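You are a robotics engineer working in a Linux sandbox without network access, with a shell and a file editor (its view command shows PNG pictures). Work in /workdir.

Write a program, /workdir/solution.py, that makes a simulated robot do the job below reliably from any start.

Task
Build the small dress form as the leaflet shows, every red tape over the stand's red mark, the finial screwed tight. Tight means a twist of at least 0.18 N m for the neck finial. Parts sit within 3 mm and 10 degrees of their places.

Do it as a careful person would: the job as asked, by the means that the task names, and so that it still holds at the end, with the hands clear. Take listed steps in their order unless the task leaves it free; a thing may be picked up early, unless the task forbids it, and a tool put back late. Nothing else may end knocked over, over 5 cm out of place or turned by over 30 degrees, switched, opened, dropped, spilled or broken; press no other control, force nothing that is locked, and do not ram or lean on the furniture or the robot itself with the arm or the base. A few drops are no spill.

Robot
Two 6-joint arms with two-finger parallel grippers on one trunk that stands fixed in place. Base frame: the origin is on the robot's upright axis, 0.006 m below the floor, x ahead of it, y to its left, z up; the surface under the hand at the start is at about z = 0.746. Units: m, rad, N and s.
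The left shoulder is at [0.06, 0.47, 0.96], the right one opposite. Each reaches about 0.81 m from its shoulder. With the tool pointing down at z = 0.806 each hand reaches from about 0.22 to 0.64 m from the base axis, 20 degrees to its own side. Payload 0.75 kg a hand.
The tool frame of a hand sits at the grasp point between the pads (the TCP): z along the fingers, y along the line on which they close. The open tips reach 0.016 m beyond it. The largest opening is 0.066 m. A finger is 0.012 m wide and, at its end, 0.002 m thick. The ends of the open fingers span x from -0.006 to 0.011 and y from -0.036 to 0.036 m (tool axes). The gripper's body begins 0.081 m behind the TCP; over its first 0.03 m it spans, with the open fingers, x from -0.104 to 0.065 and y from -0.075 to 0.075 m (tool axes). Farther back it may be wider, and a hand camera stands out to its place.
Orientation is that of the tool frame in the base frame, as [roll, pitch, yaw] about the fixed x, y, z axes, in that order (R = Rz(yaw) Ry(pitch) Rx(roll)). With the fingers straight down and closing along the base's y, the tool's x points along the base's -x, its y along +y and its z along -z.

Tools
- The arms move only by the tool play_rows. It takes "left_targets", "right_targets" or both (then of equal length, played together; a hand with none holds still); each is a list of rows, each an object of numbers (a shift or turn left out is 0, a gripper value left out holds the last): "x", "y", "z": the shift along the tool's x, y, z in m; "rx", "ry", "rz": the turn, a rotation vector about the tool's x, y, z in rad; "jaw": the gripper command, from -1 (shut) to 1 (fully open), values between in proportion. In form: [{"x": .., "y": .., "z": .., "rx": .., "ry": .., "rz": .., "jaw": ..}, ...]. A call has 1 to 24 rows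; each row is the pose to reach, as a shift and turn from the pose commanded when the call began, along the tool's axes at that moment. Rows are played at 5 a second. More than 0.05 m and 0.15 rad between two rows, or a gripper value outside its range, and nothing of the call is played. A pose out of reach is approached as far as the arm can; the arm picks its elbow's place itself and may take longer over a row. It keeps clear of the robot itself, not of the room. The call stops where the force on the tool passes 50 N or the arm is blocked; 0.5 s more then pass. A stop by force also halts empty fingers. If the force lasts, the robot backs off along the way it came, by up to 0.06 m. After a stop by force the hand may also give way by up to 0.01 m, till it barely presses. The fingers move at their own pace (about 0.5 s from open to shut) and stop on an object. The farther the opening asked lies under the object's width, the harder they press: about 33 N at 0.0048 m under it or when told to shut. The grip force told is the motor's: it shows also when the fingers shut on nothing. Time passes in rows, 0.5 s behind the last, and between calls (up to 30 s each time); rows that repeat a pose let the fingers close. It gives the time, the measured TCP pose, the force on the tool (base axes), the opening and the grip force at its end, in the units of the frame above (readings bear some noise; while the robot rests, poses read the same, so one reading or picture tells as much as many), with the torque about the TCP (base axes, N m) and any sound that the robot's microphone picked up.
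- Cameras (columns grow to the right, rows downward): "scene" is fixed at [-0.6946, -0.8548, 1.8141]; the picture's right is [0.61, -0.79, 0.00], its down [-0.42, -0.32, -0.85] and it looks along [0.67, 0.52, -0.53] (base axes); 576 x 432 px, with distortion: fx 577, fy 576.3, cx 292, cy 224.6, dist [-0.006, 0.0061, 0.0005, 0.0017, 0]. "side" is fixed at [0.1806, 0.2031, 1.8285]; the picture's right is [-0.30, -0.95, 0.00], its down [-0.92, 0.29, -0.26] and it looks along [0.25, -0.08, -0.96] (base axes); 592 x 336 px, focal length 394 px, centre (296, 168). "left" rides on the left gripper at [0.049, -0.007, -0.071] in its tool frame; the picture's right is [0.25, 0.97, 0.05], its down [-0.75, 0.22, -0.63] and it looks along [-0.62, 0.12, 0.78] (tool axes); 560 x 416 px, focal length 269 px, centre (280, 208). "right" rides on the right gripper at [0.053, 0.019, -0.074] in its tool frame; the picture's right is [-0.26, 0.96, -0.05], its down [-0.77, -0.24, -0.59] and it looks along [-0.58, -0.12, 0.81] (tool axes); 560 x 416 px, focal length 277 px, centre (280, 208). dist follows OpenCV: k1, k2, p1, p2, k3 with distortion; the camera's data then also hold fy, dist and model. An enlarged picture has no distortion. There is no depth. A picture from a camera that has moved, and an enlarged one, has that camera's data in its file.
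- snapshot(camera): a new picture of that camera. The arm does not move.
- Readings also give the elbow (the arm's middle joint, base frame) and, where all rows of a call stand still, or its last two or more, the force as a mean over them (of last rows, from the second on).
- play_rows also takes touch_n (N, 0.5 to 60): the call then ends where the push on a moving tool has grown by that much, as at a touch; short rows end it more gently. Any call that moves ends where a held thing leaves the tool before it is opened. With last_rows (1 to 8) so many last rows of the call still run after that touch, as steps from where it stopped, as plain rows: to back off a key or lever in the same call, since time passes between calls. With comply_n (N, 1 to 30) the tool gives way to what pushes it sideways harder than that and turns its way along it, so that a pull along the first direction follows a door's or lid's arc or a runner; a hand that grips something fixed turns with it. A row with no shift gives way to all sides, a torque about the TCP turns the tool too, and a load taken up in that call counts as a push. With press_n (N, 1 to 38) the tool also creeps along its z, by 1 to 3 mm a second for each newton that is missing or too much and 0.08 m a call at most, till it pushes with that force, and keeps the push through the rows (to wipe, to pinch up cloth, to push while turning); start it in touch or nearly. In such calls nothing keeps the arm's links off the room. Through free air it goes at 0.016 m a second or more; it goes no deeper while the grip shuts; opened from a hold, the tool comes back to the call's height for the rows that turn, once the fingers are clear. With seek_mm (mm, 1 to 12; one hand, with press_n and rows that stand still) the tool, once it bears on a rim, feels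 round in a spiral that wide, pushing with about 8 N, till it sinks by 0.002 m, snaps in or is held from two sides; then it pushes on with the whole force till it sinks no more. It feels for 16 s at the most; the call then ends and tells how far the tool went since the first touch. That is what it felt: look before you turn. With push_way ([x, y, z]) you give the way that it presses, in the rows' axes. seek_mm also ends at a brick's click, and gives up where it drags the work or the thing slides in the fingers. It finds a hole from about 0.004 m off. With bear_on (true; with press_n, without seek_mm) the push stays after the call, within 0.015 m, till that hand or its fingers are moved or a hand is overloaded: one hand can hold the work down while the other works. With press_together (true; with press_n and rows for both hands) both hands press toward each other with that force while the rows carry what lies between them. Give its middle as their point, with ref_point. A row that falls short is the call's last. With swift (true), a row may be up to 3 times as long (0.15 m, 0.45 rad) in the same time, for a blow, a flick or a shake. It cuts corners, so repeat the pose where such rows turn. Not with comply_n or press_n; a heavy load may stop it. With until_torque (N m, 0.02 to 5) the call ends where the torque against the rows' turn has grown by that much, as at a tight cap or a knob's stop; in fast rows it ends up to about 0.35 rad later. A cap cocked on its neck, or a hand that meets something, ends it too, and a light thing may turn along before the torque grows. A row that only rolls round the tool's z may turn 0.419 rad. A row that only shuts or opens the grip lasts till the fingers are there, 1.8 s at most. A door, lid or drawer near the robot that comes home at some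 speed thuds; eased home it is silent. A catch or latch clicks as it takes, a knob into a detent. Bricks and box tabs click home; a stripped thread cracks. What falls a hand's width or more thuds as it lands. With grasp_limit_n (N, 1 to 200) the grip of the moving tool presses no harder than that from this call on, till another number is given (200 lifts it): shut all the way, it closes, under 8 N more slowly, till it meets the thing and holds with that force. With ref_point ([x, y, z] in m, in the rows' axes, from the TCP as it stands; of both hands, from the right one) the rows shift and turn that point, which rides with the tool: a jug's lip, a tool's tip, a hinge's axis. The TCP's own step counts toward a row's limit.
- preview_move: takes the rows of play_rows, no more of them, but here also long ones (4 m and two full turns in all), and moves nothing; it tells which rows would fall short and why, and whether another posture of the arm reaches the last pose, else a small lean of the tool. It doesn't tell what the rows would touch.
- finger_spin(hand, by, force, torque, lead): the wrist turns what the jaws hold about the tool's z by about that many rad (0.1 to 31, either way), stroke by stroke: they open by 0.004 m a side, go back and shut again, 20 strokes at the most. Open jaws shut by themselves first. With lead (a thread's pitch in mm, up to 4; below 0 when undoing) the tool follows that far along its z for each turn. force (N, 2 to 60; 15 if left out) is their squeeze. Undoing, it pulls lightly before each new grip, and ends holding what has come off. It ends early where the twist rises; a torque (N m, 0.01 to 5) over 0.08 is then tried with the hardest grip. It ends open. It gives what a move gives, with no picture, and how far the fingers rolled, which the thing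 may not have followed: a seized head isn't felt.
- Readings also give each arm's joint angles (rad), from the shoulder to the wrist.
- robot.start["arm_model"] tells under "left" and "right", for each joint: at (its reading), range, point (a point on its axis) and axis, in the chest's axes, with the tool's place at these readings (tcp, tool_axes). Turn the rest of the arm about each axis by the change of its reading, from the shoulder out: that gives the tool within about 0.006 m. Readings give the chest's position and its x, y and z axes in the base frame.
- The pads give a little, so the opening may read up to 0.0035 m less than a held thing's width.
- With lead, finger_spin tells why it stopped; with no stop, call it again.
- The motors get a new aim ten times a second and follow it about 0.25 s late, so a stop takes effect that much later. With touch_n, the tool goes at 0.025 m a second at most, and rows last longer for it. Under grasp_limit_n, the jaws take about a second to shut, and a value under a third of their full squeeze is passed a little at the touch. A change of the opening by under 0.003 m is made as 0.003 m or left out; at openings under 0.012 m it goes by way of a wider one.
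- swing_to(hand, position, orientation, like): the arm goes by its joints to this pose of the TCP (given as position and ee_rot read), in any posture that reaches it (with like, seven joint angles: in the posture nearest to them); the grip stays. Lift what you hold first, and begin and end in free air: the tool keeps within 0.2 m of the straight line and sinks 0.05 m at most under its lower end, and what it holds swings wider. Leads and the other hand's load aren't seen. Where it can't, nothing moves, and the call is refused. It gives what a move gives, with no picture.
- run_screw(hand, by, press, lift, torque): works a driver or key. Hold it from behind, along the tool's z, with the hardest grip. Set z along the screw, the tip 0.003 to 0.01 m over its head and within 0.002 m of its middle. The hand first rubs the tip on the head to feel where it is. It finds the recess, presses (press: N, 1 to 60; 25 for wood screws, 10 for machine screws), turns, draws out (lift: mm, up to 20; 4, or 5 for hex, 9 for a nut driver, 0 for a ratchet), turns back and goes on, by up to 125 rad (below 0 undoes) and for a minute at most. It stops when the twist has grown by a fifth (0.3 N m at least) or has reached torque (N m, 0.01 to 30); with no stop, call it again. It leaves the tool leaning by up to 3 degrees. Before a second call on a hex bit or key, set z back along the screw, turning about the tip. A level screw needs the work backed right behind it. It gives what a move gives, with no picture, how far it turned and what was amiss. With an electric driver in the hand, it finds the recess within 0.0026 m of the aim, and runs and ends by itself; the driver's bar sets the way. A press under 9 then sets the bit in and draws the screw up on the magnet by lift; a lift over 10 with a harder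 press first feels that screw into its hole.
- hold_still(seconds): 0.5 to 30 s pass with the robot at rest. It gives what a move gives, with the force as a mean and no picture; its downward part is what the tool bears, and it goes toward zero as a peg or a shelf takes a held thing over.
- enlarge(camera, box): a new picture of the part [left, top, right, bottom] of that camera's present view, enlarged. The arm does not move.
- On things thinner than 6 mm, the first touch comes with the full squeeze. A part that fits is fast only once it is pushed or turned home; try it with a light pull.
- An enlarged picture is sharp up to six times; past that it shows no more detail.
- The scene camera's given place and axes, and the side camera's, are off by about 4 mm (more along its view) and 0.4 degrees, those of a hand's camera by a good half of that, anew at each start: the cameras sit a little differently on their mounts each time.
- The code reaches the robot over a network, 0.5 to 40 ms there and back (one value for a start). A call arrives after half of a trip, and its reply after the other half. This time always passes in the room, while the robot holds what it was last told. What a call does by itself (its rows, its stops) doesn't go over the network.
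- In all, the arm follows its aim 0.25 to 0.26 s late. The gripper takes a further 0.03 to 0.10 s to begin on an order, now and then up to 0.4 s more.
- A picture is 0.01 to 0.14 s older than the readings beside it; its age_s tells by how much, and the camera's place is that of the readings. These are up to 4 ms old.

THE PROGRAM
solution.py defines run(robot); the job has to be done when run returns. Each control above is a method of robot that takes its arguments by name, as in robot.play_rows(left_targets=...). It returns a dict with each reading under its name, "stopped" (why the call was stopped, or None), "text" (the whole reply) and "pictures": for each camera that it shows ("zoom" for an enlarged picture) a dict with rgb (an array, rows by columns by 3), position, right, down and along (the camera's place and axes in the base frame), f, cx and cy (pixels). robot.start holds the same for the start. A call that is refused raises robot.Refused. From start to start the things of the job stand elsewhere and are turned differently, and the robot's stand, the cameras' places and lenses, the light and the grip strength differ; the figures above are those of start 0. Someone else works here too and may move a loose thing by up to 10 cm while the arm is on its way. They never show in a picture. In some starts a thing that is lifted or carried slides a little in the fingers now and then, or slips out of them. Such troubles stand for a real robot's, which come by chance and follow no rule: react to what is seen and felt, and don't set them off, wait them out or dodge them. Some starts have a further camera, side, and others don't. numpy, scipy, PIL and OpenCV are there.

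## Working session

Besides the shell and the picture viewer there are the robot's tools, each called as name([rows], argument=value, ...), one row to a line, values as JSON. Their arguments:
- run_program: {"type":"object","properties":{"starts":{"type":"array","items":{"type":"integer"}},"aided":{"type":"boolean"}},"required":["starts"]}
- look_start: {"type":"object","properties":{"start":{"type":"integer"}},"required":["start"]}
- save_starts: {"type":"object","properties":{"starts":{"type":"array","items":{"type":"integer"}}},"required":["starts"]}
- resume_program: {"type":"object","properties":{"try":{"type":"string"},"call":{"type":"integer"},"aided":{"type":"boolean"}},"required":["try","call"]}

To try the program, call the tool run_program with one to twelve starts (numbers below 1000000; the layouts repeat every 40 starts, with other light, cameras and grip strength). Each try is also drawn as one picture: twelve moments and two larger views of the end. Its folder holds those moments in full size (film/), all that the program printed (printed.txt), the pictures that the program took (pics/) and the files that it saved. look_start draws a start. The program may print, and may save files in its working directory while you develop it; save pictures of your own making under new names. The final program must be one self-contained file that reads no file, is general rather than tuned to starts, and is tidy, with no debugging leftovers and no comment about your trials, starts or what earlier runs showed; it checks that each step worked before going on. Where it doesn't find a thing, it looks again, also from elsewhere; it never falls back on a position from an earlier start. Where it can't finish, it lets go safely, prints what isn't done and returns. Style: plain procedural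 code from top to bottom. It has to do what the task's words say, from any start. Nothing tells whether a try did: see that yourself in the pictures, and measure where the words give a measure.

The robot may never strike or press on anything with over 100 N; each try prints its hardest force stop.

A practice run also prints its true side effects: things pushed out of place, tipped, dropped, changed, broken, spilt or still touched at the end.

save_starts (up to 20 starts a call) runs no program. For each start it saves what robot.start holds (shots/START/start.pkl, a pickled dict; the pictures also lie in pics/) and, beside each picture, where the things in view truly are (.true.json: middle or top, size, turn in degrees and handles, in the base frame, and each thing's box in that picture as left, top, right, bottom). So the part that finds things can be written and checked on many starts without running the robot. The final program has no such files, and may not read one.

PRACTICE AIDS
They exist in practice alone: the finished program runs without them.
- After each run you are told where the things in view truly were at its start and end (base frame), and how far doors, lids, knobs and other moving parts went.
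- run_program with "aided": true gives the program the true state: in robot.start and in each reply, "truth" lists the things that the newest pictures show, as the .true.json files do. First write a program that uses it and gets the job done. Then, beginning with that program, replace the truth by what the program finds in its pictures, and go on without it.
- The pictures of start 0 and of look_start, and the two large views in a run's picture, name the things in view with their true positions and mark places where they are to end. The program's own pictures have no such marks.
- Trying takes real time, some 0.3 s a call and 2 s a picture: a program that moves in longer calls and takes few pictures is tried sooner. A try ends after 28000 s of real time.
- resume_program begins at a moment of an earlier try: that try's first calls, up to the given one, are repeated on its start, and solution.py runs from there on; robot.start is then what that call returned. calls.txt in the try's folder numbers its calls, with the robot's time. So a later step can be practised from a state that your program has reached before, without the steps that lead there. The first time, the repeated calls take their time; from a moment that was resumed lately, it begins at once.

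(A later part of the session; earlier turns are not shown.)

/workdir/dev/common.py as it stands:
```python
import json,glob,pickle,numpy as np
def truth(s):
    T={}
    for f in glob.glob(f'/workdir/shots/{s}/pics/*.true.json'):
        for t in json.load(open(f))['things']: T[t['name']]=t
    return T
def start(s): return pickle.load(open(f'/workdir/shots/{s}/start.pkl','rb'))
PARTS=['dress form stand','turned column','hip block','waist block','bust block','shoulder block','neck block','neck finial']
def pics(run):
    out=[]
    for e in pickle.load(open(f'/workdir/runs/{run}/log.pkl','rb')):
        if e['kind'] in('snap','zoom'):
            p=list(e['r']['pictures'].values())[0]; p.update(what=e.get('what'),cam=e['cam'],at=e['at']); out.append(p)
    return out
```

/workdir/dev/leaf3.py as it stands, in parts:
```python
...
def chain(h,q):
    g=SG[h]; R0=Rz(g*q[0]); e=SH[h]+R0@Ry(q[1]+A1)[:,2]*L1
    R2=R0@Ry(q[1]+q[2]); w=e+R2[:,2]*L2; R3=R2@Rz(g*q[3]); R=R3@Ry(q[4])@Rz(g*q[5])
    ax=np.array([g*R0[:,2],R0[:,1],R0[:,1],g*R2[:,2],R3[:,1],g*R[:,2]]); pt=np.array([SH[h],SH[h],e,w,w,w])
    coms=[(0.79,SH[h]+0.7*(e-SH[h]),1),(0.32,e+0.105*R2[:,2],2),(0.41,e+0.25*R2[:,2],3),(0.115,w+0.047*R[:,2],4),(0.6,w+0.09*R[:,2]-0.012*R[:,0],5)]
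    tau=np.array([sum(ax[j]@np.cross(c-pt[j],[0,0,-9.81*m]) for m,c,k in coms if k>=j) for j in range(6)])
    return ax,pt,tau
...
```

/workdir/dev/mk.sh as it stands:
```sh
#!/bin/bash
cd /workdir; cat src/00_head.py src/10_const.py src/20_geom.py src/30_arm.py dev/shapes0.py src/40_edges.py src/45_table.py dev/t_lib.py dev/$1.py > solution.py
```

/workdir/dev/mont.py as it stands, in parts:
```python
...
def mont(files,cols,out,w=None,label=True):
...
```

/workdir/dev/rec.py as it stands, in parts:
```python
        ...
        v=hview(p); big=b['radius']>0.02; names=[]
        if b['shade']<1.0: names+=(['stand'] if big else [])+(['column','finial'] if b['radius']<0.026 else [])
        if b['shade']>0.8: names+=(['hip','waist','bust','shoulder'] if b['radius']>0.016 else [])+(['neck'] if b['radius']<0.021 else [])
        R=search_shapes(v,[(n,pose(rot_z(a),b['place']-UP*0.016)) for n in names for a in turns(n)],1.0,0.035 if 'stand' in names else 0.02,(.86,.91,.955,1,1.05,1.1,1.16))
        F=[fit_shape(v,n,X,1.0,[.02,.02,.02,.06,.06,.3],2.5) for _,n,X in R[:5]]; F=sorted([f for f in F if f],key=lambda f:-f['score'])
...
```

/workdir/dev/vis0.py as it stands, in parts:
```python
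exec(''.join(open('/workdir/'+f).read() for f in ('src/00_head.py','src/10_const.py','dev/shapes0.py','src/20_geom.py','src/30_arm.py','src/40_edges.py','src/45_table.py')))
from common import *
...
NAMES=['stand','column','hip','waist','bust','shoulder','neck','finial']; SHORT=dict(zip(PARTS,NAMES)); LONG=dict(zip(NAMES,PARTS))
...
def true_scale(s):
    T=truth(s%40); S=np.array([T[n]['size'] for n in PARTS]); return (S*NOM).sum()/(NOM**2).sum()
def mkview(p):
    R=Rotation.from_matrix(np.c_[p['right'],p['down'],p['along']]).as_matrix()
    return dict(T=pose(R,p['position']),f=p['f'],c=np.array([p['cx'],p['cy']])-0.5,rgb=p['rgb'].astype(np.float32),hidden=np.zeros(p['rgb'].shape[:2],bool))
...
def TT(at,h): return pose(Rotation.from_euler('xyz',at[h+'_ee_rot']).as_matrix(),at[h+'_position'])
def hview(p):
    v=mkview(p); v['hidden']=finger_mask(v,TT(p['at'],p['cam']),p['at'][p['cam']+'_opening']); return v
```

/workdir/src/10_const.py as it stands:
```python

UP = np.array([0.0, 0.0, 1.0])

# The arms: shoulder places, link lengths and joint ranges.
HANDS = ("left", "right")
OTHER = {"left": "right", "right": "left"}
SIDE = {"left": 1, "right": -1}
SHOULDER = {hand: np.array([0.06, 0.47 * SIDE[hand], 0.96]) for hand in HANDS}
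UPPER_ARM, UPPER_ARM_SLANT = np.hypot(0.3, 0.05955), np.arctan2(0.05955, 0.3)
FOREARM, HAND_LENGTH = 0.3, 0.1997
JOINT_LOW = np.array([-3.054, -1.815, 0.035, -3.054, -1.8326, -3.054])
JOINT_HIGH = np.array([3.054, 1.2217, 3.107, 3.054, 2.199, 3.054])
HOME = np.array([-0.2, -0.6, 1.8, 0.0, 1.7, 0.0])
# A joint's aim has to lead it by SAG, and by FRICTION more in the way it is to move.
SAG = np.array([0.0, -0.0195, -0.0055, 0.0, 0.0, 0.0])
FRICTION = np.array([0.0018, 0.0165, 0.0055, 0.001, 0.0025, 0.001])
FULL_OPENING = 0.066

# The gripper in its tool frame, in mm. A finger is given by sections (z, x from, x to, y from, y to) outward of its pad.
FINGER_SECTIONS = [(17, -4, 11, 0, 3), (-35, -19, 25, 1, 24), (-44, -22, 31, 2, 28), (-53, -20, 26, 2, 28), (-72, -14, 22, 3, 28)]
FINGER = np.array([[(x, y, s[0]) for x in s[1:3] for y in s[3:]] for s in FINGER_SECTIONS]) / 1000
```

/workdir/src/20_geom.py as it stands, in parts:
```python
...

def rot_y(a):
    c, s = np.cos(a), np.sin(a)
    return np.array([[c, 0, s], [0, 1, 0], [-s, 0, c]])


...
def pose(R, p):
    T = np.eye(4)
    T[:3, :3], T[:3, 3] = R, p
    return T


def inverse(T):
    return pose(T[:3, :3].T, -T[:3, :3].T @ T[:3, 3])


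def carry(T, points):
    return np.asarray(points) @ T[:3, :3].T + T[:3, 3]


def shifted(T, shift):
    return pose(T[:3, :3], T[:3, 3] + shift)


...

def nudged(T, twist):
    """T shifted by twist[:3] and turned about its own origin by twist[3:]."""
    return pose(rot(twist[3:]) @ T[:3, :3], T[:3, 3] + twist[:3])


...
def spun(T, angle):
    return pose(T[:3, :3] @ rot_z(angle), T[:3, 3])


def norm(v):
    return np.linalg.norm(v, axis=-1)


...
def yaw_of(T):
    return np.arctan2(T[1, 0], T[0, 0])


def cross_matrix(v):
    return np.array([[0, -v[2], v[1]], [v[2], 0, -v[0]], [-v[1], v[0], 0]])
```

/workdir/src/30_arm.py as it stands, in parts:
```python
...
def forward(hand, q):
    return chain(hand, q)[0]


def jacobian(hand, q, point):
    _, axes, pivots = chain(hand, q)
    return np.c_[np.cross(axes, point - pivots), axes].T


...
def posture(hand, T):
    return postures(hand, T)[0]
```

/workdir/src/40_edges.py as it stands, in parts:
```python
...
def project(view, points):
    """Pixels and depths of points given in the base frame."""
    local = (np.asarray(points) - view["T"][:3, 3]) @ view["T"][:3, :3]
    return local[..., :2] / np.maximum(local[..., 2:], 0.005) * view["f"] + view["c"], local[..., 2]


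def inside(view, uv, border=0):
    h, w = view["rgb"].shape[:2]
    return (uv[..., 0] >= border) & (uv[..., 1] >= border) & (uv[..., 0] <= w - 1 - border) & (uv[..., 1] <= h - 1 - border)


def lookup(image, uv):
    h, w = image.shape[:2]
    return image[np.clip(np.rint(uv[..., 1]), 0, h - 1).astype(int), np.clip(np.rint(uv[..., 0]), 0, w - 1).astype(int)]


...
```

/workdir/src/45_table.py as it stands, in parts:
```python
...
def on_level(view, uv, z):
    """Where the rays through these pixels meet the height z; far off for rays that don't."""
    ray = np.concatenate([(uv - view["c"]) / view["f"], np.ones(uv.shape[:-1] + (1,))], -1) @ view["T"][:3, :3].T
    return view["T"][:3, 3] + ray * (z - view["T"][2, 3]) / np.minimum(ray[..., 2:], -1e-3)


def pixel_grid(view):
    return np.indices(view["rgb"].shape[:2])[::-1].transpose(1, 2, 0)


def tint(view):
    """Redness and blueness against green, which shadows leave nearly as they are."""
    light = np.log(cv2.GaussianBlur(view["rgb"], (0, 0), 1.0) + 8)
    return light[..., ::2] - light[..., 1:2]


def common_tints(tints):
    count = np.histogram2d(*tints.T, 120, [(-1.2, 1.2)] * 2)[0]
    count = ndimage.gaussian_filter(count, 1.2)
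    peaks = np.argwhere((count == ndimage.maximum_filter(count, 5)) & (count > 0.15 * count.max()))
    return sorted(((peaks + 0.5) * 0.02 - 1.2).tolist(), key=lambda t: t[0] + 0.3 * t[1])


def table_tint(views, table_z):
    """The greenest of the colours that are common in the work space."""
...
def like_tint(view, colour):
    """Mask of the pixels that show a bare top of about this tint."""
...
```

View /workdir/dev/m.png

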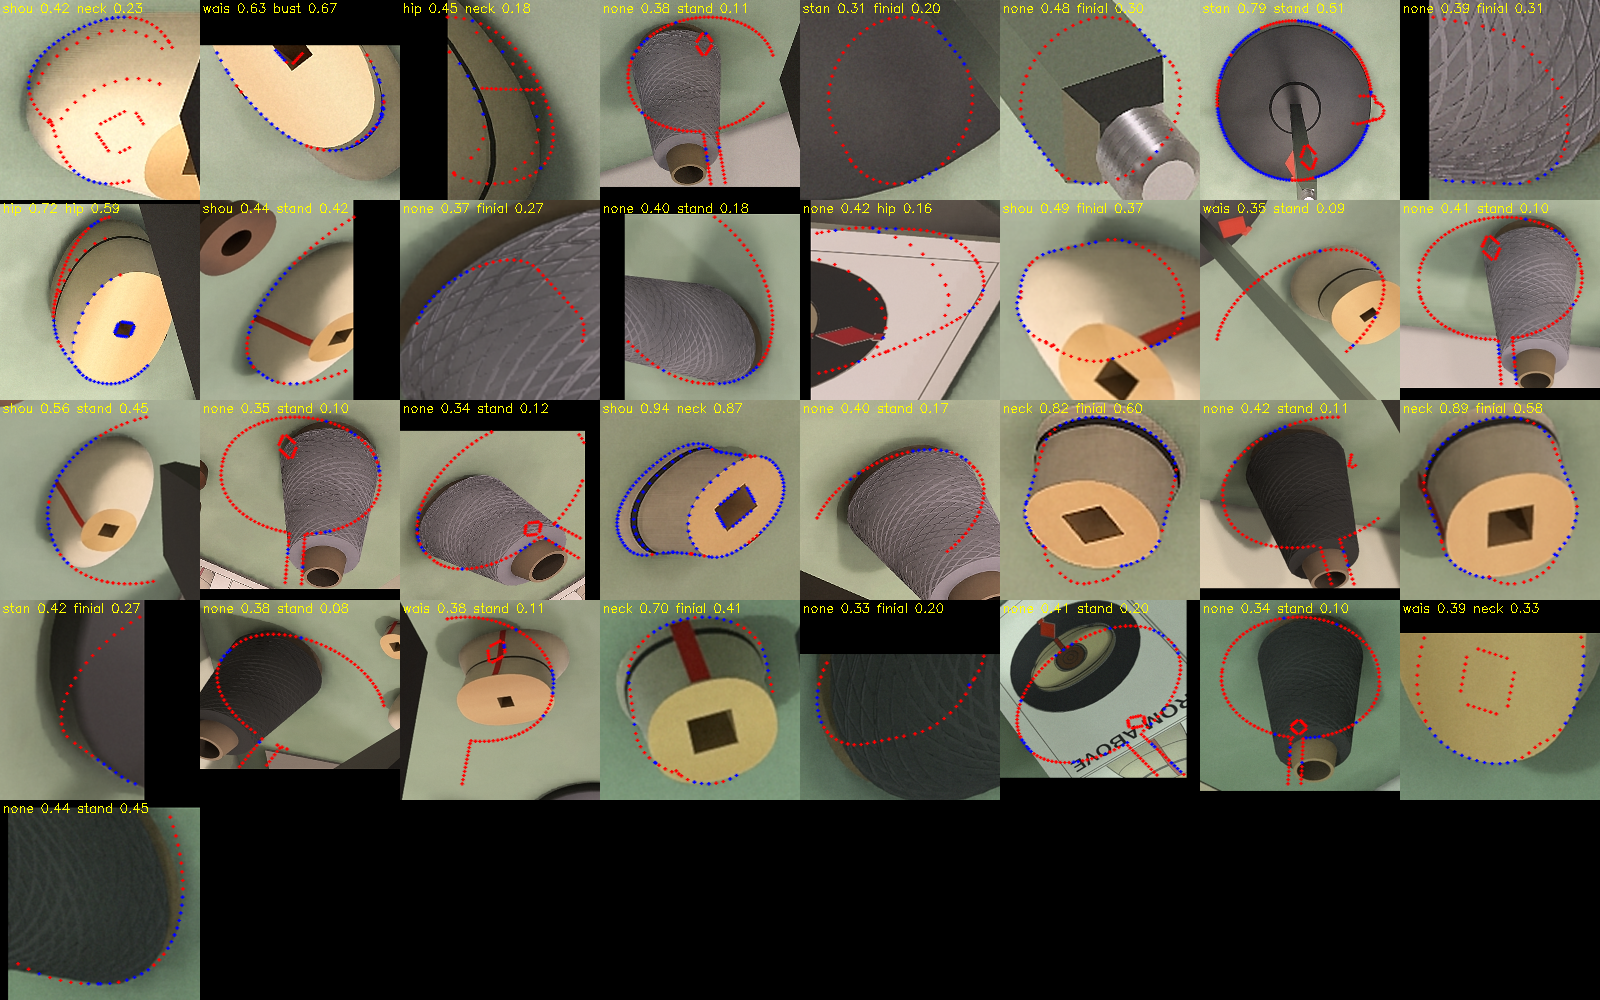

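```bash
cd /workdir && cat >> src/10_const.py <<'EOF'

# What is calibrated, in one vector: each arm's joint offsets and camera mount, the table's height, the parts' scale.
OFFSETS = {"left": slice(0, 6), "right": slice(12, 18)}
MOUNT = {"left": slice(6, 12), "right": slice(18, 24)}
TABLE, SCALE = 24, 25
PRIOR = np.r_[np.zeros(24), 0.746, 1.0]
PRIOR_SPREAD = np.r_[np.tile(np.repeat([0.012, 0.045, 0.003, 0.005], 3), 2), 0.02, 0.06]
EOF
cat > src/50_calib.py <<'EOF'

# ---------------------------------------------------------------- calibrating the arms on what they see

def camera_pose(job, hand, q):
    """Where the hand's camera truly is when the joints read q."""
    return forward(hand, q + job["model"][OFFSETS[hand]]) @ nudged(job["mount"][hand], job["model"][MOUNT[hand]])


def sighting_from(view, fit):
    """A fit as a pose in the camera's frame, for a part of scale 1, with the matrix that weighs its errors."""
    local = inverse(view["T"]) @ fit["T"]
    turn = np.kron(np.eye(2), view["T"][:3, :3])
    doubt = np.linalg.inv(turn.T @ fit["info"] @ turn + np.diag([1e2] * 3 + [1.0] * 3))
    doubt[:3, :3] += np.eye(3) * (0.0001 + 0.0004 * norm(local[:3, 3])) ** 2 + np.outer(local[:3, 3], local[:3, 3]) * 0.006 ** 2
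    doubt[3:, 3:] += np.eye(3) * 0.01 ** 2 + np.outer(local[:3, 2], local[:3, 2])
    return dict(hand=view["hand"], q=view["q"], name=fit["name"], local=pose(local[:3, :3], local[:3, 3] / fit["scale"]),
                weigh=np.linalg.inv(np.linalg.cholesky(doubt)), score=fit["score"], misfit=0.0)


def sighted_pose(job, sighting):
    local = sighting["local"]
    return camera_pose(job, sighting["hand"], sighting["q"]) @ pose(local[:3, :3], local[:3, 3] * job["model"][SCALE])


def calibrate(job):
    """Adjusts the model till all sightings of a part that stayed put agree on one upright place on the table."""
    sightings = job["sightings"]
    spots = sorted({s["spot"] for s in sightings})
    places = np.array([np.median([sighted_pose(job, s)[:2, 3] for s in sightings if s["spot"] == spot], 0) for spot in spots])
    size = len(PRIOR) + places.size
    for lenience in (3, 3) if job["calibrated"] else (200, 100, 50, 25, 12, 6, 4, 3, 3):
        info = np.diag(np.r_[1 / PRIOR_SPREAD ** 2, np.ones(places.size)])
        pull = np.r_[(PRIOR - job["model"]) / PRIOR_SPREAD ** 2, np.zeros(places.size)]
        for s in sightings:
            hand, k = s["hand"], spots.index(s["spot"])
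            q = s["q"] + job["model"][OFFSETS[hand]]
            camera, T, tool = camera_pose(job, hand, s["q"]), sighted_pose(job, s), forward(hand, q)[:3, :3]
            lever = T[:3, 3] - camera[:3, 3]
            J = np.zeros((6, size))
            J[:, OFFSETS[hand]] = jacobian(hand, q, T[:3, 3])
            J[:, MOUNT[hand]] = np.block([[tool, -cross_matrix(lever) @ tool], [0 * tool, tool]])
            J[:3, SCALE] = lever / job["model"][SCALE]
            J[[0, 1, 2], [len(PRIOR) + 2 * k, len(PRIOR) + 2 * k + 1, TABLE]] = -1
            weigh = s["weigh"] @ np.kron(np.eye(2), camera[:3, :3].T)
            miss = weigh @ np.r_[T[:3, 3] - np.r_[places[k], job["model"][TABLE]], np.cross(UP, T[:3, 2])]
            s["misfit"], J = norm(miss), weigh @ J
            trust = 1 / (1 + (s["misfit"] / lenience) ** 2) ** 1.5
            info += trust * J.T @ J
            pull -= trust * J.T @ miss
        step = np.linalg.solve(info, pull)
        job["model"] = job["model"] + step[:len(PRIOR)]
        places = places + step[len(PRIOR):].reshape(places.shape)
    job["doubt"] = np.linalg.inv(info)[:len(PRIOR), :len(PRIOR)]
EOF
cd dev && sed -i "s#'src/45_table.py'#'src/45_table.py','src/50_calib.py'#" vis0.py && python3 - <<'EOF'
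s=open('rec.py').read()
a=s.index("        if b['shade']<1.0"); b=s.index("        R=search")
s=s[:a]+"        names=(['stand','hip','waist','bust','shoulder'] if b['radius']>0.017 else [])+(['neck','column','finial'] if b['radius']<0.025 else [])\n"+s[b:]
s=s.replace("0.035 if 'stand' in names else 0.02","0.012+0.6*b['radius']")
open('rec.py','w').write(s)
EOF
python3 rec.py 36 9 10 13 19 28 | grep -o '^[0-9]* [0-9]*\|[a-z]*!:0.[5-9].' | tr '\n' ' '
cat > cal.py <<'EOF'
from vis0 import *
import time
out=pickle.load(open('rec.pkl','rb')); JOBS={}
for s,L in out.items():
    job=dict(model=PRIOR.copy(),mount={},sightings=[],calibrated=False); T=truth(s); JOBS[s]=job
    for p,f,tn in L:
        h=p['cam']; v=mkview(p); job['mount'].setdefault(h,inverse(TT(p['at'],h))@v['T']); v.update(hand=h,q=posture(h,v['T']@inverse(job['mount'][h]))); p['q']=v['q']
        if f['score']>0.7 and f['share']>(0.3 if f['name']=='stand' else 0.7): job['sightings'].append(dict(sighting_from(v,f),spot=f['name'],p=p))
    t=time.time(); calibrate(job); m=job['model']
    if __name__=='__main__':
        print(s,'t %.2f'%(time.time()-t),'scale',round(m[SCALE],4),round(true_scale(s),4),'z',round(m[TABLE],4),T[PARTS[0]]['foot_top_z'][0],'misfit',np.sort([x['misfit'] for x in job['sightings']])[[5,15,-5,-3,-2,-1]])
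        for h in HANDS:
            q=np.array([.8,.6,1.7,1.8,.7,-2.3]); J=jacobian(h,q,forward(h,q)[:3,3])
            print('  ',h,sum(x['hand']==h for x in job['sightings']),np.degrees(m[OFFSETS[h]]),m[MOUNT[h]]*1000,'sd tcp',np.sqrt(np.diag(J@job['doubt'][OFFSETS[h],OFFSETS[h]]@J.T))*1000,np.sqrt(np.diag(job['doubt'])[MOUNT[h]])[:3]*1000)
        print('  ',*[(np.median([sighted_pose(job,x)[:3,3] for x in job['sightings'] if x['name']==n],0)-(T[LONG[n]]['centre'][:2]+[m[TABLE]]))*1000 for n in NAMES if any(x['name']==n for x in job['sightings'])])
EOF
echo; python3 cal.py
```

```text
36 12 sho!:0.68 9 13 nec!:0.87 10 9 bus!:0.56 sho!:0.50 13 11 nec!:0.51 19 15 fin!:0.67 28 13 fin!:0.70 sho!:0.93 sta!:0.76 col!:0.97 
36 t 0.09 scale 0.9456 0.9424 z 0.7449 0.747 misfit [ 0.63  0.82  1.69  1.84  6.5  12.35]
   left 24 [ 1.09  0.12 -0.18 -1.72 -3.82 -0.38] [ 1.45 -0.29 -3.57 -1.96  0.89  0.08] sd tcp [1.43 1.26 1.85 4.26 5.03 4.32] [0.75 0.78 0.71]
   right 14 [ 0.64  0.37 -0.06 -3.53 -2.01  0.38] [-0.35  2.9   2.84 -0.22  3.01 -0.38] sd tcp [1.39 1.16 1.8  4.42 6.4  3.97] [0.81 0.65 1.  ]
   [11.63 -3.75 -0.22] [11.15 -4.93  0.82] [ 21.2    2.95 -25.54] [12.37 -2.39 -0.37] [ 7.99 -6.43 -0.83] [10.75 -5.23  1.57] [ 9.95 -3.51 -0.89] [12.13 -2.23 -1.23]
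9 t 0.11 scale 1.0468 1.0483 z 0.7298 0.73 misfit [0.42 0.57 1.19 1.33 1.67 2.16]
   left 23 [ 0.25 -0.05  0.07  0.05 -1.17 -3.45] [ 0.01  0.06 -0.88 -2.9   2.26  0.74] sd tcp [0.89 0.89 1.23 3.09 5.09 3.3 ] [0.5  0.52 0.69]
   right 23 [ 0.09  0.28 -0.07 -0.77 -0.59  0.14] [-2.59 -0.43  4.    5.15 -7.77  0.  ] sd tcp [0.88 0.98 1.39 3.49 5.01 3.49] [0.59 0.58 0.68]
   [ 2.91 -1.93 -0.5 ] [ 1.23 -1.71  0.62] [ 3.95 -1.79  1.63] [ 1.96 -2.16 -0.45] [ 5.84 -2.39 -0.41] [0.9  0.06 1.5 ] [ 1.64 -1.49 -0.61] [ 2.25 -1.19 -1.18]
10 t 0.07 scale 0.9895 0.9848 z 0.7397 0.742 misfit [0.76 0.98 1.22 1.49 1.55 1.72]
   left 19 [ 1.47  0.29  0.3  -4.42 -1.8   0.52] [-2.22  2.07 -2.68 -7.85 -0.14 -0.31] sd tcp [1.73 1.4  1.95 4.36 5.18 4.86] [0.72 0.66 0.77]
   right 9 [-0.68 -0.28  0.34  0.84  0.95  2.42] [-0.22  1.7   0.72  0.41  3.54  0.28] sd tcp [1.73 1.56 1.93 4.92 7.17 4.95] [1.07 1.04 1.44]
   [ 1.97  1.95 -0.45] [-0.79  0.6   1.35] [ 1.87  0.54 -0.52] [ 3.8  -2.87 -0.28] [2.28 3.16 1.43] [ 3.25  0.71 -0.79] [ 0.78  5.25 -6.52]
13 t 0.08 scale 0.9656 0.9672 z 0.7502 0.749 misfit [0.55 0.83 1.38 1.6  1.81 4.26]
   left 23 [-0.15 -0.1   0.01  1.13 -2.06  0.44] [ 0.13 -0.92 -0.87  1.4   0.83  0.04] sd tcp [1.05 1.19 1.83 4.57 4.94 4.  ] [0.68 0.63 0.79]
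   right 10 [ 0.26 -0.14 -0.02 -1.27 -0.92 -0.03] [-0.65  1.97  0.4  -2.16  2.78 -0.28] sd tcp [1.56 1.92 2.67 7.14 6.07 5.7 ] [1.   1.11 1.62]
   [ 6.38 -1.66 -0.55] [ 8.11 -3.17 -1.73] [ 7.74 -1.86  1.22] [ 5.08 -2.03 -1.07] [ 9.84 -1.9  -0.41] [ 8.79 -2.66  1.83] [ 5.05 -2.1  -0.42] [ 6.4  -0.79  0.16]
19 t 0.08 scale 0.947 0.9437 z 0.7341 0.737 misfit [0.44 0.7  1.22 1.35 2.73 3.57]
   left 22 [ 1.26  0.65 -0.54 -2.17 -0.72  0.96] [ 0.86 -1.9  -0.09 -2.13 -3.33  0.05] sd tcp [0.91 1.18 1.86 4.63 5.16 4.14] [0.67 0.57 0.76]
   right 13 [-0.68  0.24  0.06  0.27  1.54 -0.33] [-0.66 -0.82 -0.07  1.36  3.42  0.04] sd tcp [0.91 1.31 1.93 4.99 5.25 4.41] [0.91 0.77 0.96]
   [ 0.26 -2.12 -0.61] [-1.09 -4.4  -0.22] [-1.84 -4.3   0.93] [ 4.36 -2.62 -0.5 ] [-0.31 -4.51 -0.31] [-1.55 -4.31  1.3 ] [-1.98 -2.94 -0.66] [-0.63  0.18 -1.79]
28 t 0.09 scale 0.9814 0.9841 z 0.732 0.731 misfit [   0.97    1.29    5.37    9.86   12.17 1002.62]
   left 21 [-0.76  0.44 -0.38  0.07  3.68  2.64] [ 2.2   0.39 -4.79 -1.8  -2.89 -0.69] sd tcp [1.17 1.34 2.19 5.3  5.37 4.45] [0.81 0.73 0.92]
   right 17 [-0.6  -0.21  0.22  3.84 -0.66  3.09] [ 0.11  0.99 -2.33  1.07 -3.78  0.54] sd tcp [1.11 1.14 1.96 4.71 5.24 3.79] [0.86 0.72 1.01]
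   [-6.85  4.96 -0.5 ] [-6.91  2.64 -0.42] [-0.82  1.64  2.47] [-9.7   5.52 -0.39] [-3.37  6.02 -0.98] [-9.98  2.37  2.32] [-8.68  6.17 -3.55] [-4.15  5.97 -1.83]
```

```bash
cd /workdir/dev && cat > cal2.py <<'EOF'
from cal import *
from scipy.optimize import least_squares
import leaf3
def model(s,job,x,mode):
    T=truth(s); res=[]; k=true_scale(s)*(1+x[0])
    for g in job['good']:
        h=g['hand']; o=x[2:32] if h=='left' else x[32:62]; q=g['q']
        dq=o[:6]+('g' in mode)*o[12:18]*g['tau']+('b' in mode)*o[18:24]*np.tanh(g['tau']/0.02)+('l' in mode)*o[12:18]*q
        C=forward(h,q+dq)@nudged(job['mount'][h],o[6:12])
        if 'B' in mode: B=pose(np.eye(3),SHOULDER[h]); C=nudged(B,o[24:30])@inverse(B)@C
        X=C@pose(g['local'][:3,:3],g['local'][:3,3]*k*(1+x[62+NAMES.index(g['name'])])); t=T[LONG[g['name']]]
        e=np.r_[X[:3,3]-(t['centre'][:2]+[t['foot_top_z'][0]+x[1]])-np.r_[x[70:86].reshape(8,2)[NAMES.index(g['name'])],0],np.cross(UP,X[:3,2])]
        res.append(g['weigh']@np.kron(np.eye(2),C[:3,:3].T)@e)
    return np.concatenate(res)
sd=np.r_[.002,.0004,np.tile(np.r_[PRIOR_SPREAD[:12],[.01,.01,.01,.05,.05,.05],[.02]*6,[.005]*3,[.01]*3],2),[.005]*8,[.0004]*16]
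for s,job in JOBS.items():
    job['good']=[g for g in job['sightings'] if g['misfit']<2.5]
    for g in job['good']: g['tau']=leaf3.chain(g['hand'],g['q'])[2]
    for mode in ('','g','b','B'):
        f=least_squares(lambda u:np.r_[model(s,job,u*sd,mode),u],np.zeros(86),max_nfev=4); x=f.x*sd
        print(s,mode,'n',len(job['good']),'chi2 %.1f prior %.1f'%((f.fun[:-86]**2).sum(),(f.x**2).sum()),np.degrees(x[2:8]),np.degrees(x[32:38]),*([np.degrees(x[14:20]),np.degrees(x[44:50])] if mode=='g' else [x[26:32]*1000,x[56:62]*1000] if mode=='B' else []))
EOF
python3 cal2.py
```

```text
36  n 36 chi2 481.7 prior 29.2 [ 1.54 -0.97  0.93 -1.61 -3.3   0.55] [ 1.37  0.38  0.08 -3.3  -2.02  0.34]
36 g n 36 chi2 299.9 prior 28.3 [ 1.29 -0.83 -0.08 -1.39 -2.7   0.4 ] [ 1.39  0.5  -0.02 -3.31 -1.94  0.37] [-0.   -0.04  0.13  1.84 -0.2   0.01] [ 0.   -0.01  0.01 -0.06 -0.34  0.  ]
36 b n 36 chi2 296.7 prior 28.2 [ 1.35 -0.4   0.25 -1.45 -3.04  0.42] [ 1.45  0.1   0.04 -3.36 -2.1   0.45]
36 B n 36 chi2 131.9 prior 27.5 [ 0.33 -0.39 -0.18 -1.65 -3.45 -0.32] [ 0.73  0.13 -0.11 -3.42 -1.76  0.3 ] [-11.08  -0.57   1.25   2.7    7.15  -4.03] [-2.37  2.73 -0.08 -5.99  0.26  8.83]
9  n 46 chi2 188.4 prior 29.8 [ 0.41 -0.62  0.8   0.06 -1.25 -3.03] [ 0.35  0.01  0.17 -0.74 -0.58  0.22]
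9 g n 46 chi2 146.6 prior 31.0 [ 0.39 -1.04  0.3   0.06 -1.29 -3.08] [ 0.33  0.05  0.22 -0.72 -0.91  0.23] [-0.    0.03  0.2   0.32 -0.12 -0.02] [-0.    0.    0.09 -0.6  -0.96 -0.02]
9 b n 46 chi2 137.9 prior 29.7 [ 0.37 -0.19  0.15  0.09 -0.95 -3.11] [ 0.38 -0.01  0.08 -0.76 -0.56  0.25]
9 B n 46 chi2 79.8 prior 29.7 [ 0.05 -0.26  0.25  0.08 -1.24 -3.4 ] [ 0.03  0.02  0.33 -0.69 -0.93  0.05] [-4.79  1.06 -0.82 -1.   -1.85 -0.58] [-4.13  1.49  2.73 -5.45 -3.16  0.31]
10  n 28 chi2 268.0 prior 27.3 [ 1.38 -0.24  0.53 -4.09 -1.68  0.65] [-0.47 -0.11  0.13  0.8   1.16  2.36]
10 g n 28 chi2 241.9 prior 26.8 [ 1.4  -0.14  0.08 -4.11 -1.72  0.7 ] [-0.48  0.13 -0.04  0.81  1.38  2.35] [ 0.   -0.02  0.14 -0.09  0.29 -0.02] [ 0.   -0.03 -0.05  0.39  0.68 -0.  ]
10 b n 28 chi2 230.6 prior 27.0 [ 1.35 -0.08  0.19 -4.08 -1.93  0.68] [-0.52 -0.01  0.04  0.83  0.91  2.32]
10 B n 28 chi2 178.2 prior 26.2 [ 0.78 -0.25  0.49 -4.22 -1.51  0.65] [-0.36 -0.    0.12  0.76  1.22  2.29] [-1.01 -3.46 -2.68  4.56 -5.44 -9.5 ] [-0.29  2.05  0.51  0.21  0.6  -4.33]
13  n 32 chi2 247.0 prior 33.0 [ 0.16 -0.85  1.48  1.24 -2.41  1.01] [ 1.03 -0.18  0.27 -1.31 -0.9   0.41]
13 g n 32 chi2 123.8 prior 34.6 [-0.02 -0.66 -0.29  1.39 -1.92  0.89] [ 0.69  0.09  0.   -1.03 -0.91  0.15] [ 0.   -0.04  0.37  1.32  0.09 -0.05] [ 0.   -0.09  0.1   0.49  0.33  0.01]
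13 b n 32 chi2 134.5 prior 32.7 [-0.01 -0.29  0.35  1.36 -2.15  0.94] [ 0.82 -0.15  0.14 -1.14 -1.03  0.29]
13 B n 32 chi2 32.0 prior 32.2 [-0.29 -0.21  0.06  1.11 -2.05  0.45] [ 0.27 -0.24  0.01 -1.25 -0.91 -0.15] [-8.61 -0.5  -0.9   1.24  4.12  3.54] [-3.4   1.63 -0.43 -2.15  4.84  3.26]
19  n 33 chi2 161.0 prior 35.8 [ 0.87  0.19  0.04 -2.04 -0.85  1.09] [-0.66  0.37 -0.52  0.38  1.64 -0.68]
19 g n 33 chi2 127.2 prior 36.5 [ 0.94 -0.03  0.14 -2.09 -1.08  1.16] [-0.53  0.39 -0.05  0.3   1.22 -0.58] [ 0.    0.02  0.06 -0.42  0.16 -0.  ] [ 0.    0.01 -0.02 -1.26 -0.37  0.05]
19 b n 33 chi2 117.0 prior 37.2 [ 0.9   0.07  0.02 -2.06 -0.95  1.12] [-0.5   0.16 -0.12  0.28  1.43 -0.57]
19 B n 33 chi2 82.3 prior 36.1 [ 0.41  0.41  0.09 -2.03 -1.06  0.99] [-0.17  0.18  0.23  0.38  1.53 -0.28] [-3.07 -1.26  0.89  2.66 -6.53 -4.95] [ 4.45  1.87  0.96 -0.39 -5.11 -2.07]
28  n 31 chi2 345.7 prior 27.3 [-1.05  1.31 -1.34  0.06  3.35  1.59] [-1.31 -0.26  0.31  3.95 -0.65  3.17]
28 g n 31 chi2 243.5 prior 26.5 [-0.93  1.01 -0.18 -0.02  3.42  1.64] [-1.35 -0.52  0.08  3.99 -0.87  3.13] [ 0.    0.06 -0.36 -0.19  0.5   0.03] [-0.    0.02  0.17 -0.   -0.52 -0.01]
28 b n 31 chi2 222.0 prior 28.0 [-0.83  0.5  -0.54 -0.07  3.82  1.72] [-1.3  -0.09  0.13  3.95 -0.71  3.15]
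28 B n 31 chi2 76.2 prior 26.3 [-0.04  0.39 -0.04  0.24  3.23  2.49] [-0.88 -0.05  0.45  3.96 -0.98  3.03] [10.22  1.03  1.85  5.36 -3.53  0.48] [ -2.62  -0.1    1.45   0.43  -2.84 -10.68]
```

```bash
cd /workdir && python3 - <<'EOF'
s=open('src/10_const.py').read()
s=s[:s.index("# What is calibrated")]
s+='''# Balls (x, y, z, radius) that cover a finger, and the rest of the hand.
FINGER_BALLS = np.array([(-2, 1, 14, 2), (9, 1, 14, 2), (-3, 5, 1, 6), (10, 5, 1, 6), (-5, 8, -14, 9), (12, 8, -14, 9), (-7, 12, -30, 12),
                         (13, 12, -30, 12), (-9, 15, -45, 14), (18, 15, -45, 14), (4, 17, -63, 17)]) / 1000
HAND_BALLS = np.array([(4, y, -90, 22) for y in (-61, -37, -12, 12, 37, 61)] + [(55, y, -79, 13) for y in (-15, 0, 15)]
                      + [(x, y, z, 20) for x, z in ((-93, -109), (-73, -118)) for y in (-10, 10)]
                      + [(35, 0, -85, 9), (-48, 0, -120, 14), (-8, 0, -117, 32), (0, 0, -158, 33), (0, 0, -200, 38)]) / 1000
LINK_RADIUS = 0.04
DECK_FRONT, DECK_TOP = 0.175, 0.835

# What is calibrated, in one vector: each arm's joint offsets, camera mount and foot, the table's height, the parts' scale.
OFFSETS = {"left": slice(0, 6), "right": slice(18, 24)}
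MOUNT = {"left": slice(6, 12), "right": slice(24, 30)}
FOOT = {"left": slice(12, 18), "right": slice(30, 36)}
TABLE, SCALE = 36, 37
PRIOR = np.r_[np.zeros(36), 0.746, 1.0]
PRIOR_SPREAD = np.r_[np.tile(np.repeat([0.008, 0.045, 0.003, 0.005, 0.005, 0.004], 3), 2), 0.02, 0.06]

# The map of the room: cells of this size, from this corner on.
CELL = 0.008
MAP_CORNER, MAP_CELLS = np.array([-0.1, -0.9]), (145, 225, 64)
TALLEST_THING = 0.29
EOF_MARK
'''.replace('EOF_MARK\n','')
open('src/10_const.py','w').write(s)

s=open('src/20_geom.py').read()
a=s.index('def rot_y'); b=s.index('def inverse')
s=s[:a]+'''def rot_in_plane(angle, i, j):
    R = np.zeros(np.shape(angle) + (3, 3))
    R[..., i, i] = R[..., j, j] = np.cos(angle)
    R[..., j, i], R[..., i, j], R[..., 3 - i - j, 3 - i - j] = np.sin(angle), -np.sin(angle), 1
    return R


def rot_y(angle):
    return rot_in_plane(angle, 2, 0)


def rot_z(angle):
    return rot_in_plane(angle, 0, 1)


def pointing(heading, dip, roll=0.0):
    """Axes of a tool that points along a heading and dips below the level; unrolled, its fingers close level."""
    return rot_z(heading) @ rot_y(np.pi / 2 + dip) @ rot_z(roll)


def pose(R, p):
    T = np.zeros(np.broadcast_shapes(np.shape(R)[:-2], np.shape(p)[:-1]) + (4, 4))
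    T[..., :3, :3], T[..., :3, 3], T[..., 3, 3] = R, p, 1
    return T


'''+s[b:]
s=s.replace("return pose(T[:3, :3], T[:3, 3] + shift)","return pose(T[..., :3, :3], T[..., :3, 3] + shift)")
s=s.replace("return pose(T[:3, :3] @ rot_z(angle), T[:3, 3])","return pose(T[..., :3, :3] @ rot_z(angle), T[..., :3, 3])")
s=s.replace('''def nudged''','''def backed(T, distance):
    return shifted(T, -T[..., :3, 2] * np.asarray(distance)[..., None])


def nudged''')
open('src/20_geom.py','w').write(s)

s=open('src/50_calib.py').read()
s=s.replace('''forward(hand, q + job["model"][OFFSETS[hand]]) @ nudged''','''true_pose(job, hand, q) @ nudged''')
s=s.replace('''            J[:3, SCALE] =''','''            J[:, FOOT[hand]] = np.block([[np.eye(3), -cross_matrix(T[:3, 3] - SHOULDER[hand])], [0 * tool, np.eye(3)]])
            J[:3, SCALE] =''')
open('src/50_calib.py','w').write(s)
EOF
cat > src/30_arm.py <<'EOF'

# ---------------------------------------------------------------- the arms' geometry

def links(hand, q):
    """For joint angles of any leading shape: the tool's pose, the elbow, the wrist and the forearm's axes."""
    way = -SIDE[hand]
    waist = rot_z(way * q[..., 0])
    elbow = SHOULDER[hand] + (waist @ rot_y(q[..., 1] + UPPER_ARM_SLANT))[..., 2] * UPPER_ARM
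    forearm = waist @ rot_y(q[..., 1] + q[..., 2]) @ rot_z(way * q[..., 3])
    wrist = elbow + forearm[..., 2] * FOREARM
    R = forearm @ rot_y(q[..., 4]) @ rot_z(way * q[..., 5])
    return pose(R, wrist + R[..., 2] * HAND_LENGTH), elbow, wrist, forearm


def forward(hand, q):
    return links(hand, q)[0]


def jacobian(hand, q, point):
    T, elbow, wrist, forearm = links(hand, q)
    way = -SIDE[hand]
    level = rot_z(way * q[0])[:, 1]
    axes = np.array([way * UP, level, level, way * forearm[:, 2], forearm[:, 1], way * T[:3, 2]])
    return np.c_[np.cross(axes, point - np.array([SHOULDER[hand]] * 2 + [elbow] + [wrist] * 3)), axes].T


def backward(hand, T):
    """Joint angles for tool poses of any leading shape; out of reach, the arm is stretched."""
    way, R = -SIDE[hand], T[..., :3, :3]
    w = T[..., :3, 3] - R[..., 2] * HAND_LENGTH - SHOULDER[hand]
    heading = np.arctan2(w[..., 1], w[..., 0])
    bend = np.arccos(np.clip((norm(w) ** 2 - UPPER_ARM ** 2 - FOREARM ** 2) / (2 * UPPER_ARM * FOREARM), -1, 1))
    lean = np.arctan2(norm(w[..., :2]), w[..., 2]) - np.arctan2(FOREARM * np.sin(bend), UPPER_ARM + FOREARM * np.cos(bend))
    W = rot_y(-lean - bend) @ rot_z(-heading) @ R
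    return np.stack([way * heading, lean - UPPER_ARM_SLANT, bend + UPPER_ARM_SLANT, way * np.arctan2(W[..., 1, 2], W[..., 0, 2]),
                     np.arccos(np.clip(W[..., 2, 2], -1, 1)), way * np.arctan2(W[..., 2, 1], -W[..., 2, 0])], -1)


def joint_room(q):
    """How far joint angles keep from their ends, from a stretched elbow and from a straight wrist."""
    ends = np.minimum(q - JOINT_LOW, JOINT_HIGH - q).min(-1)
    return np.minimum(ends - 0.05, np.minimum(q[..., 2] - UPPER_ARM_SLANT, q[..., 4]) - 0.25)


def foot_error(job, hand):
    return nudged(pose(np.eye(3), SHOULDER[hand]), job["model"][FOOT[hand]]) @ pose(np.eye(3), -SHOULDER[hand])


def true_pose(job, hand, q):
    """Where the tool truly is when the joints read q."""
    return foot_error(job, hand) @ forward(hand, q + job["model"][OFFSETS[hand]])


def joints_for(job, hand, T):
    """What the joints read when the tool truly is at T."""
    return backward(hand, inverse(foot_error(job, hand)) @ T) - job["model"][OFFSETS[hand]]


def read_pose(readings, hand):
    return pose(Rotation.from_euler("xyz", readings[hand + "_ee_rot"]).as_matrix(), readings[hand + "_position"])


def joints(job, hand):
    return backward(hand, read_pose(job["readings"], hand))


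def tool_pose(job, hand):
    return true_pose(job, hand, joints(job, hand))


def opening(job, hand):
    return job["readings"][hand + "_opening"]

EOF
cat > src/55_map.py <<'EOF'

# ---------------------------------------------------------------- what is in the way

def cell_centres():
    return MAP_CORNER + CELL * np.indices(MAP_CELLS[:2]).transpose(1, 2, 0)


def sample_map(grid, points):
    return ndimage.map_coordinates(grid, np.moveaxis((points[..., :2] - MAP_CORNER) / CELL, -1, 0), order=1, mode="nearest")


def shows(view, mask, points):
    uv, depth = project(view, points)
    return (depth > 0.02) & inside(view, uv) & lookup(mask, uv)


def table_axes(bare):
    """Unit vectors toward the table's back and along it, from the run of its borders."""
    smooth = ndimage.gaussian_filter(ndimage.binary_fill_holes(bare).astype(float), 2)
    slope = ndimage.sobel(smooth, 0) + 1j * ndimage.sobel(smooth, 1)
    angles = np.radians(np.arange(-45, 45))
    angle = max(angles, key=lambda a: (abs(slope) * np.exp(25 * (np.cos(4 * (np.angle(slope) - a)) - 1))).sum())
    return rot_z(angle)[:2, :2].T


def build_map(job):
    """Takes for free only the space through which a camera has seen a bare top, and keeps the distance to the rest."""
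    z, xy = job["model"][TABLE], cell_centres()
    views = [dict(view, T=camera_pose(job, view["hand"], view["q"])) for view in job["views"]]
    ground = np.dstack([xy, np.full(xy.shape[:2], z)])
    bare = np.any([shows(view, view["bare"], ground) for view in views], 0)
    for x, y, radius, _ in posts(job):
        bare |= norm(xy - [x, y]) < radius + 0.012
    labels, _ = ndimage.label(ndimage.binary_opening(ndimage.binary_closing(bare, np.ones((3, 3))), iterations=2))
    bare = labels == 1 + np.bincount(labels.ravel())[1:].argmax()
    back, along = table_axes(bare)
    depth, width = xy @ back, xy @ along
    before, behind = depth < depth[bare].min() + 0.025, depth > depth[bare].max() + 0.01
    beside = ~before & ~behind & (width < width[bare].min() + 0.02) & (width > width[bare].min() - 0.4)
    clear = bare | before
    for view in views:
        zone = (sample_map(beside * 1.0, on_level(view, pixel_grid(view), z)) > 0.5) & ~view["hidden"] & (view["rgb"][..., 1] > 80)
        if zone.sum() > 8000:
            view["bare"] = view["bare"] | like_tint(view, common_tints(tint(view)[zone & ~view["bare"]])[0]) & zone
            clear |= shows(view, view["bare"], ground) & beside
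    clear = ndimage.binary_closing(clear, np.ones((3, 3))) | (xy[..., 0] < DECK_FRONT + 0.03)
    heights = CELL * np.arange(MAP_CELLS[2])
    solid = ~clear[..., None] & (heights < TALLEST_THING)
    cells = np.argwhere(solid)
    points = np.r_[MAP_CORNER, z] + CELL * cells
    solid[tuple(cells[np.any([shows(view, view["bare"], points) for view in views], 0)].T)] = False
    labels, _ = ndimage.label(solid)
    solid &= np.isin(labels, labels[..., 0])
    solid |= behind[..., None] | (xy[..., :1] < DECK_FRONT) & (z + heights < DECK_TOP)
    for hand in HANDS:
        solid |= (norm(xy - SHOULDER[hand][:2]) < 0.065)[..., None] & (z + heights < SHOULDER[hand][2] + 0.03)
    job["room"] = (ndimage.distance_transform_edt(~solid) - ndimage.distance_transform_edt(solid) - 0.5 + solid) * CELL
    job["table"] = ndimage.distance_transform_edt(bare & (xy[..., 0] > DECK_FRONT)) * CELL


def part_balls(job, name):
    """Balls that cover a part, in its own frame."""
    mesh = MESH[name]
    across = mesh["rows"][:, 2:].max()
    spread = max(mesh["radius"] - across, 0)
    balls = [(x, 0, z * mesh["height"], across + 0.002) for x in {-spread, spread} for z in (0.25, 0.75)]
    return np.array(balls) * job["model"][SCALE]


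def posts(job, skip=()):
    """Upright cylinders (x, y, radius, top) that cover the stand and the parts that are not in a hand."""
    scale, found = job["model"][SCALE], []
    for name, T in job["places"].items():
        if name in skip:
            continue
        top = carry(T, MESH[name]["V"] * scale)[..., 2].max()
        if name == "stand":
            found += [(*T[:2, 3], MESH[name]["radius"] * scale, T[2, 3] + 0.01), (*T[:2, 3], 0.006, top)]
        else:
            found += [(*carry(T, ball[:3])[:2], ball[3] - 0.002, top) for ball in part_balls(job, name)]
    return np.unique(np.round(found, 4).reshape(-1, 4), axis=0)


def arm_balls(job, hand, q, jaws, load=None):
    """Centres and radii of balls that cover the arm, with its load (a part's name and its pose in the tool) last."""
    T, elbow, wrist, _ = links(hand, q + job["model"][OFFSETS[hand]])
    finger = FINGER_BALLS + [0, jaws / 2, 0, 0]
    balls = np.r_[HAND_BALLS, finger, finger * [1, -1, 1, 1]]
    if load:
        held = part_balls(job, load[0])
        balls = np.r_[balls, np.c_[carry(load[1], held[:, :3]), held[:, 3]]]
    steps = np.linspace(0.15, 1, 7)[:, None]
    centres = np.concatenate([wrist[..., None, :] * (1 - steps) + elbow[..., None, :] * steps,
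                              balls[:, :3] @ np.swapaxes(T[..., :3, :3], -1, -2) + T[..., None, :3, 3]], -2)
    return carry(foot_error(job, hand), centres), np.r_[np.full(len(steps), LINK_RADIUS), balls[:, 3]]


def gaps(job, centres, skip=()):
    """Distance from each point to the nearest thing, the table's top left aside."""
    cells = np.moveaxis((centres - np.r_[MAP_CORNER, job["model"][TABLE]]) / CELL, -1, 0)
    gap = ndimage.map_coordinates(job["room"], cells, order=1, mode="nearest")
    for x, y, radius, top in posts(job, skip):
        out, above = np.hypot(centres[..., 0] - x, centres[..., 1] - y) - radius, centres[..., 2] - top
        gap = np.minimum(gap, np.where((out > 0) & (above > 0), np.hypot(out, above), np.maximum(out, above)))
    return gap

EOF
cd dev && cat > map.py <<'EOF'
from cal import *
exec(open('../src/55_map.py').read())
ims=[]
for s,job in JOBS.items():
    P=pickle.load(open(f'../runs/014_start{s}/pics.pkl','rb')); job['views']=[]; T=truth(s)
    for h in HANDS:
        V=[hview(p) for p in P if p['what']=='survey' and p['cam']==h]; c=table_tint(V,0.742)
        for v in V: v.update(hand=h,q=backward(h,v['T']@inverse(job['mount'][h])),bare=like_tint(v,c))
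        job['views']+=V
    job['places']={}
    for g in sorted(job['sightings'],key=lambda g:-g['misfit']):
        X=sighted_pose(job,g); job['places'][g['name']]=pose(rot_z(yaw_of(X)),X[:3,3])
    t=time.time(); build_map(job); print(time.time()-t)
    H=((job['room']<0)*np.arange(1,65)).max(2); im=cv2.applyColorMap((H*4-(H>0)).astype(np.uint8),cv2.COLORMAP_JET); im[job['table']>0]=(255,255,255)
    im=cv2.resize(im,None,fx=3,fy=3,interpolation=0)
    for x,y,r,_ in posts(job): cv2.circle(im,tuple(((np.array([x,y])-MAP_CORNER)/CELL*3+1).astype(int)[::-1]),int(r/CELL*3),(0,0,0))
    ims.append(np.ascontiguousarray(im[::-1,::-1]))
mont(ims,3,'m.png',560)
EOF
sed -i 's/posture(h/backward(h/' cal.py; python3 map.py
```

```text
1.2638750076293945
0.9683020114898682
0.9578416347503662
1.1144280433654785
1.0781240463256836
1.1519098281860352
```

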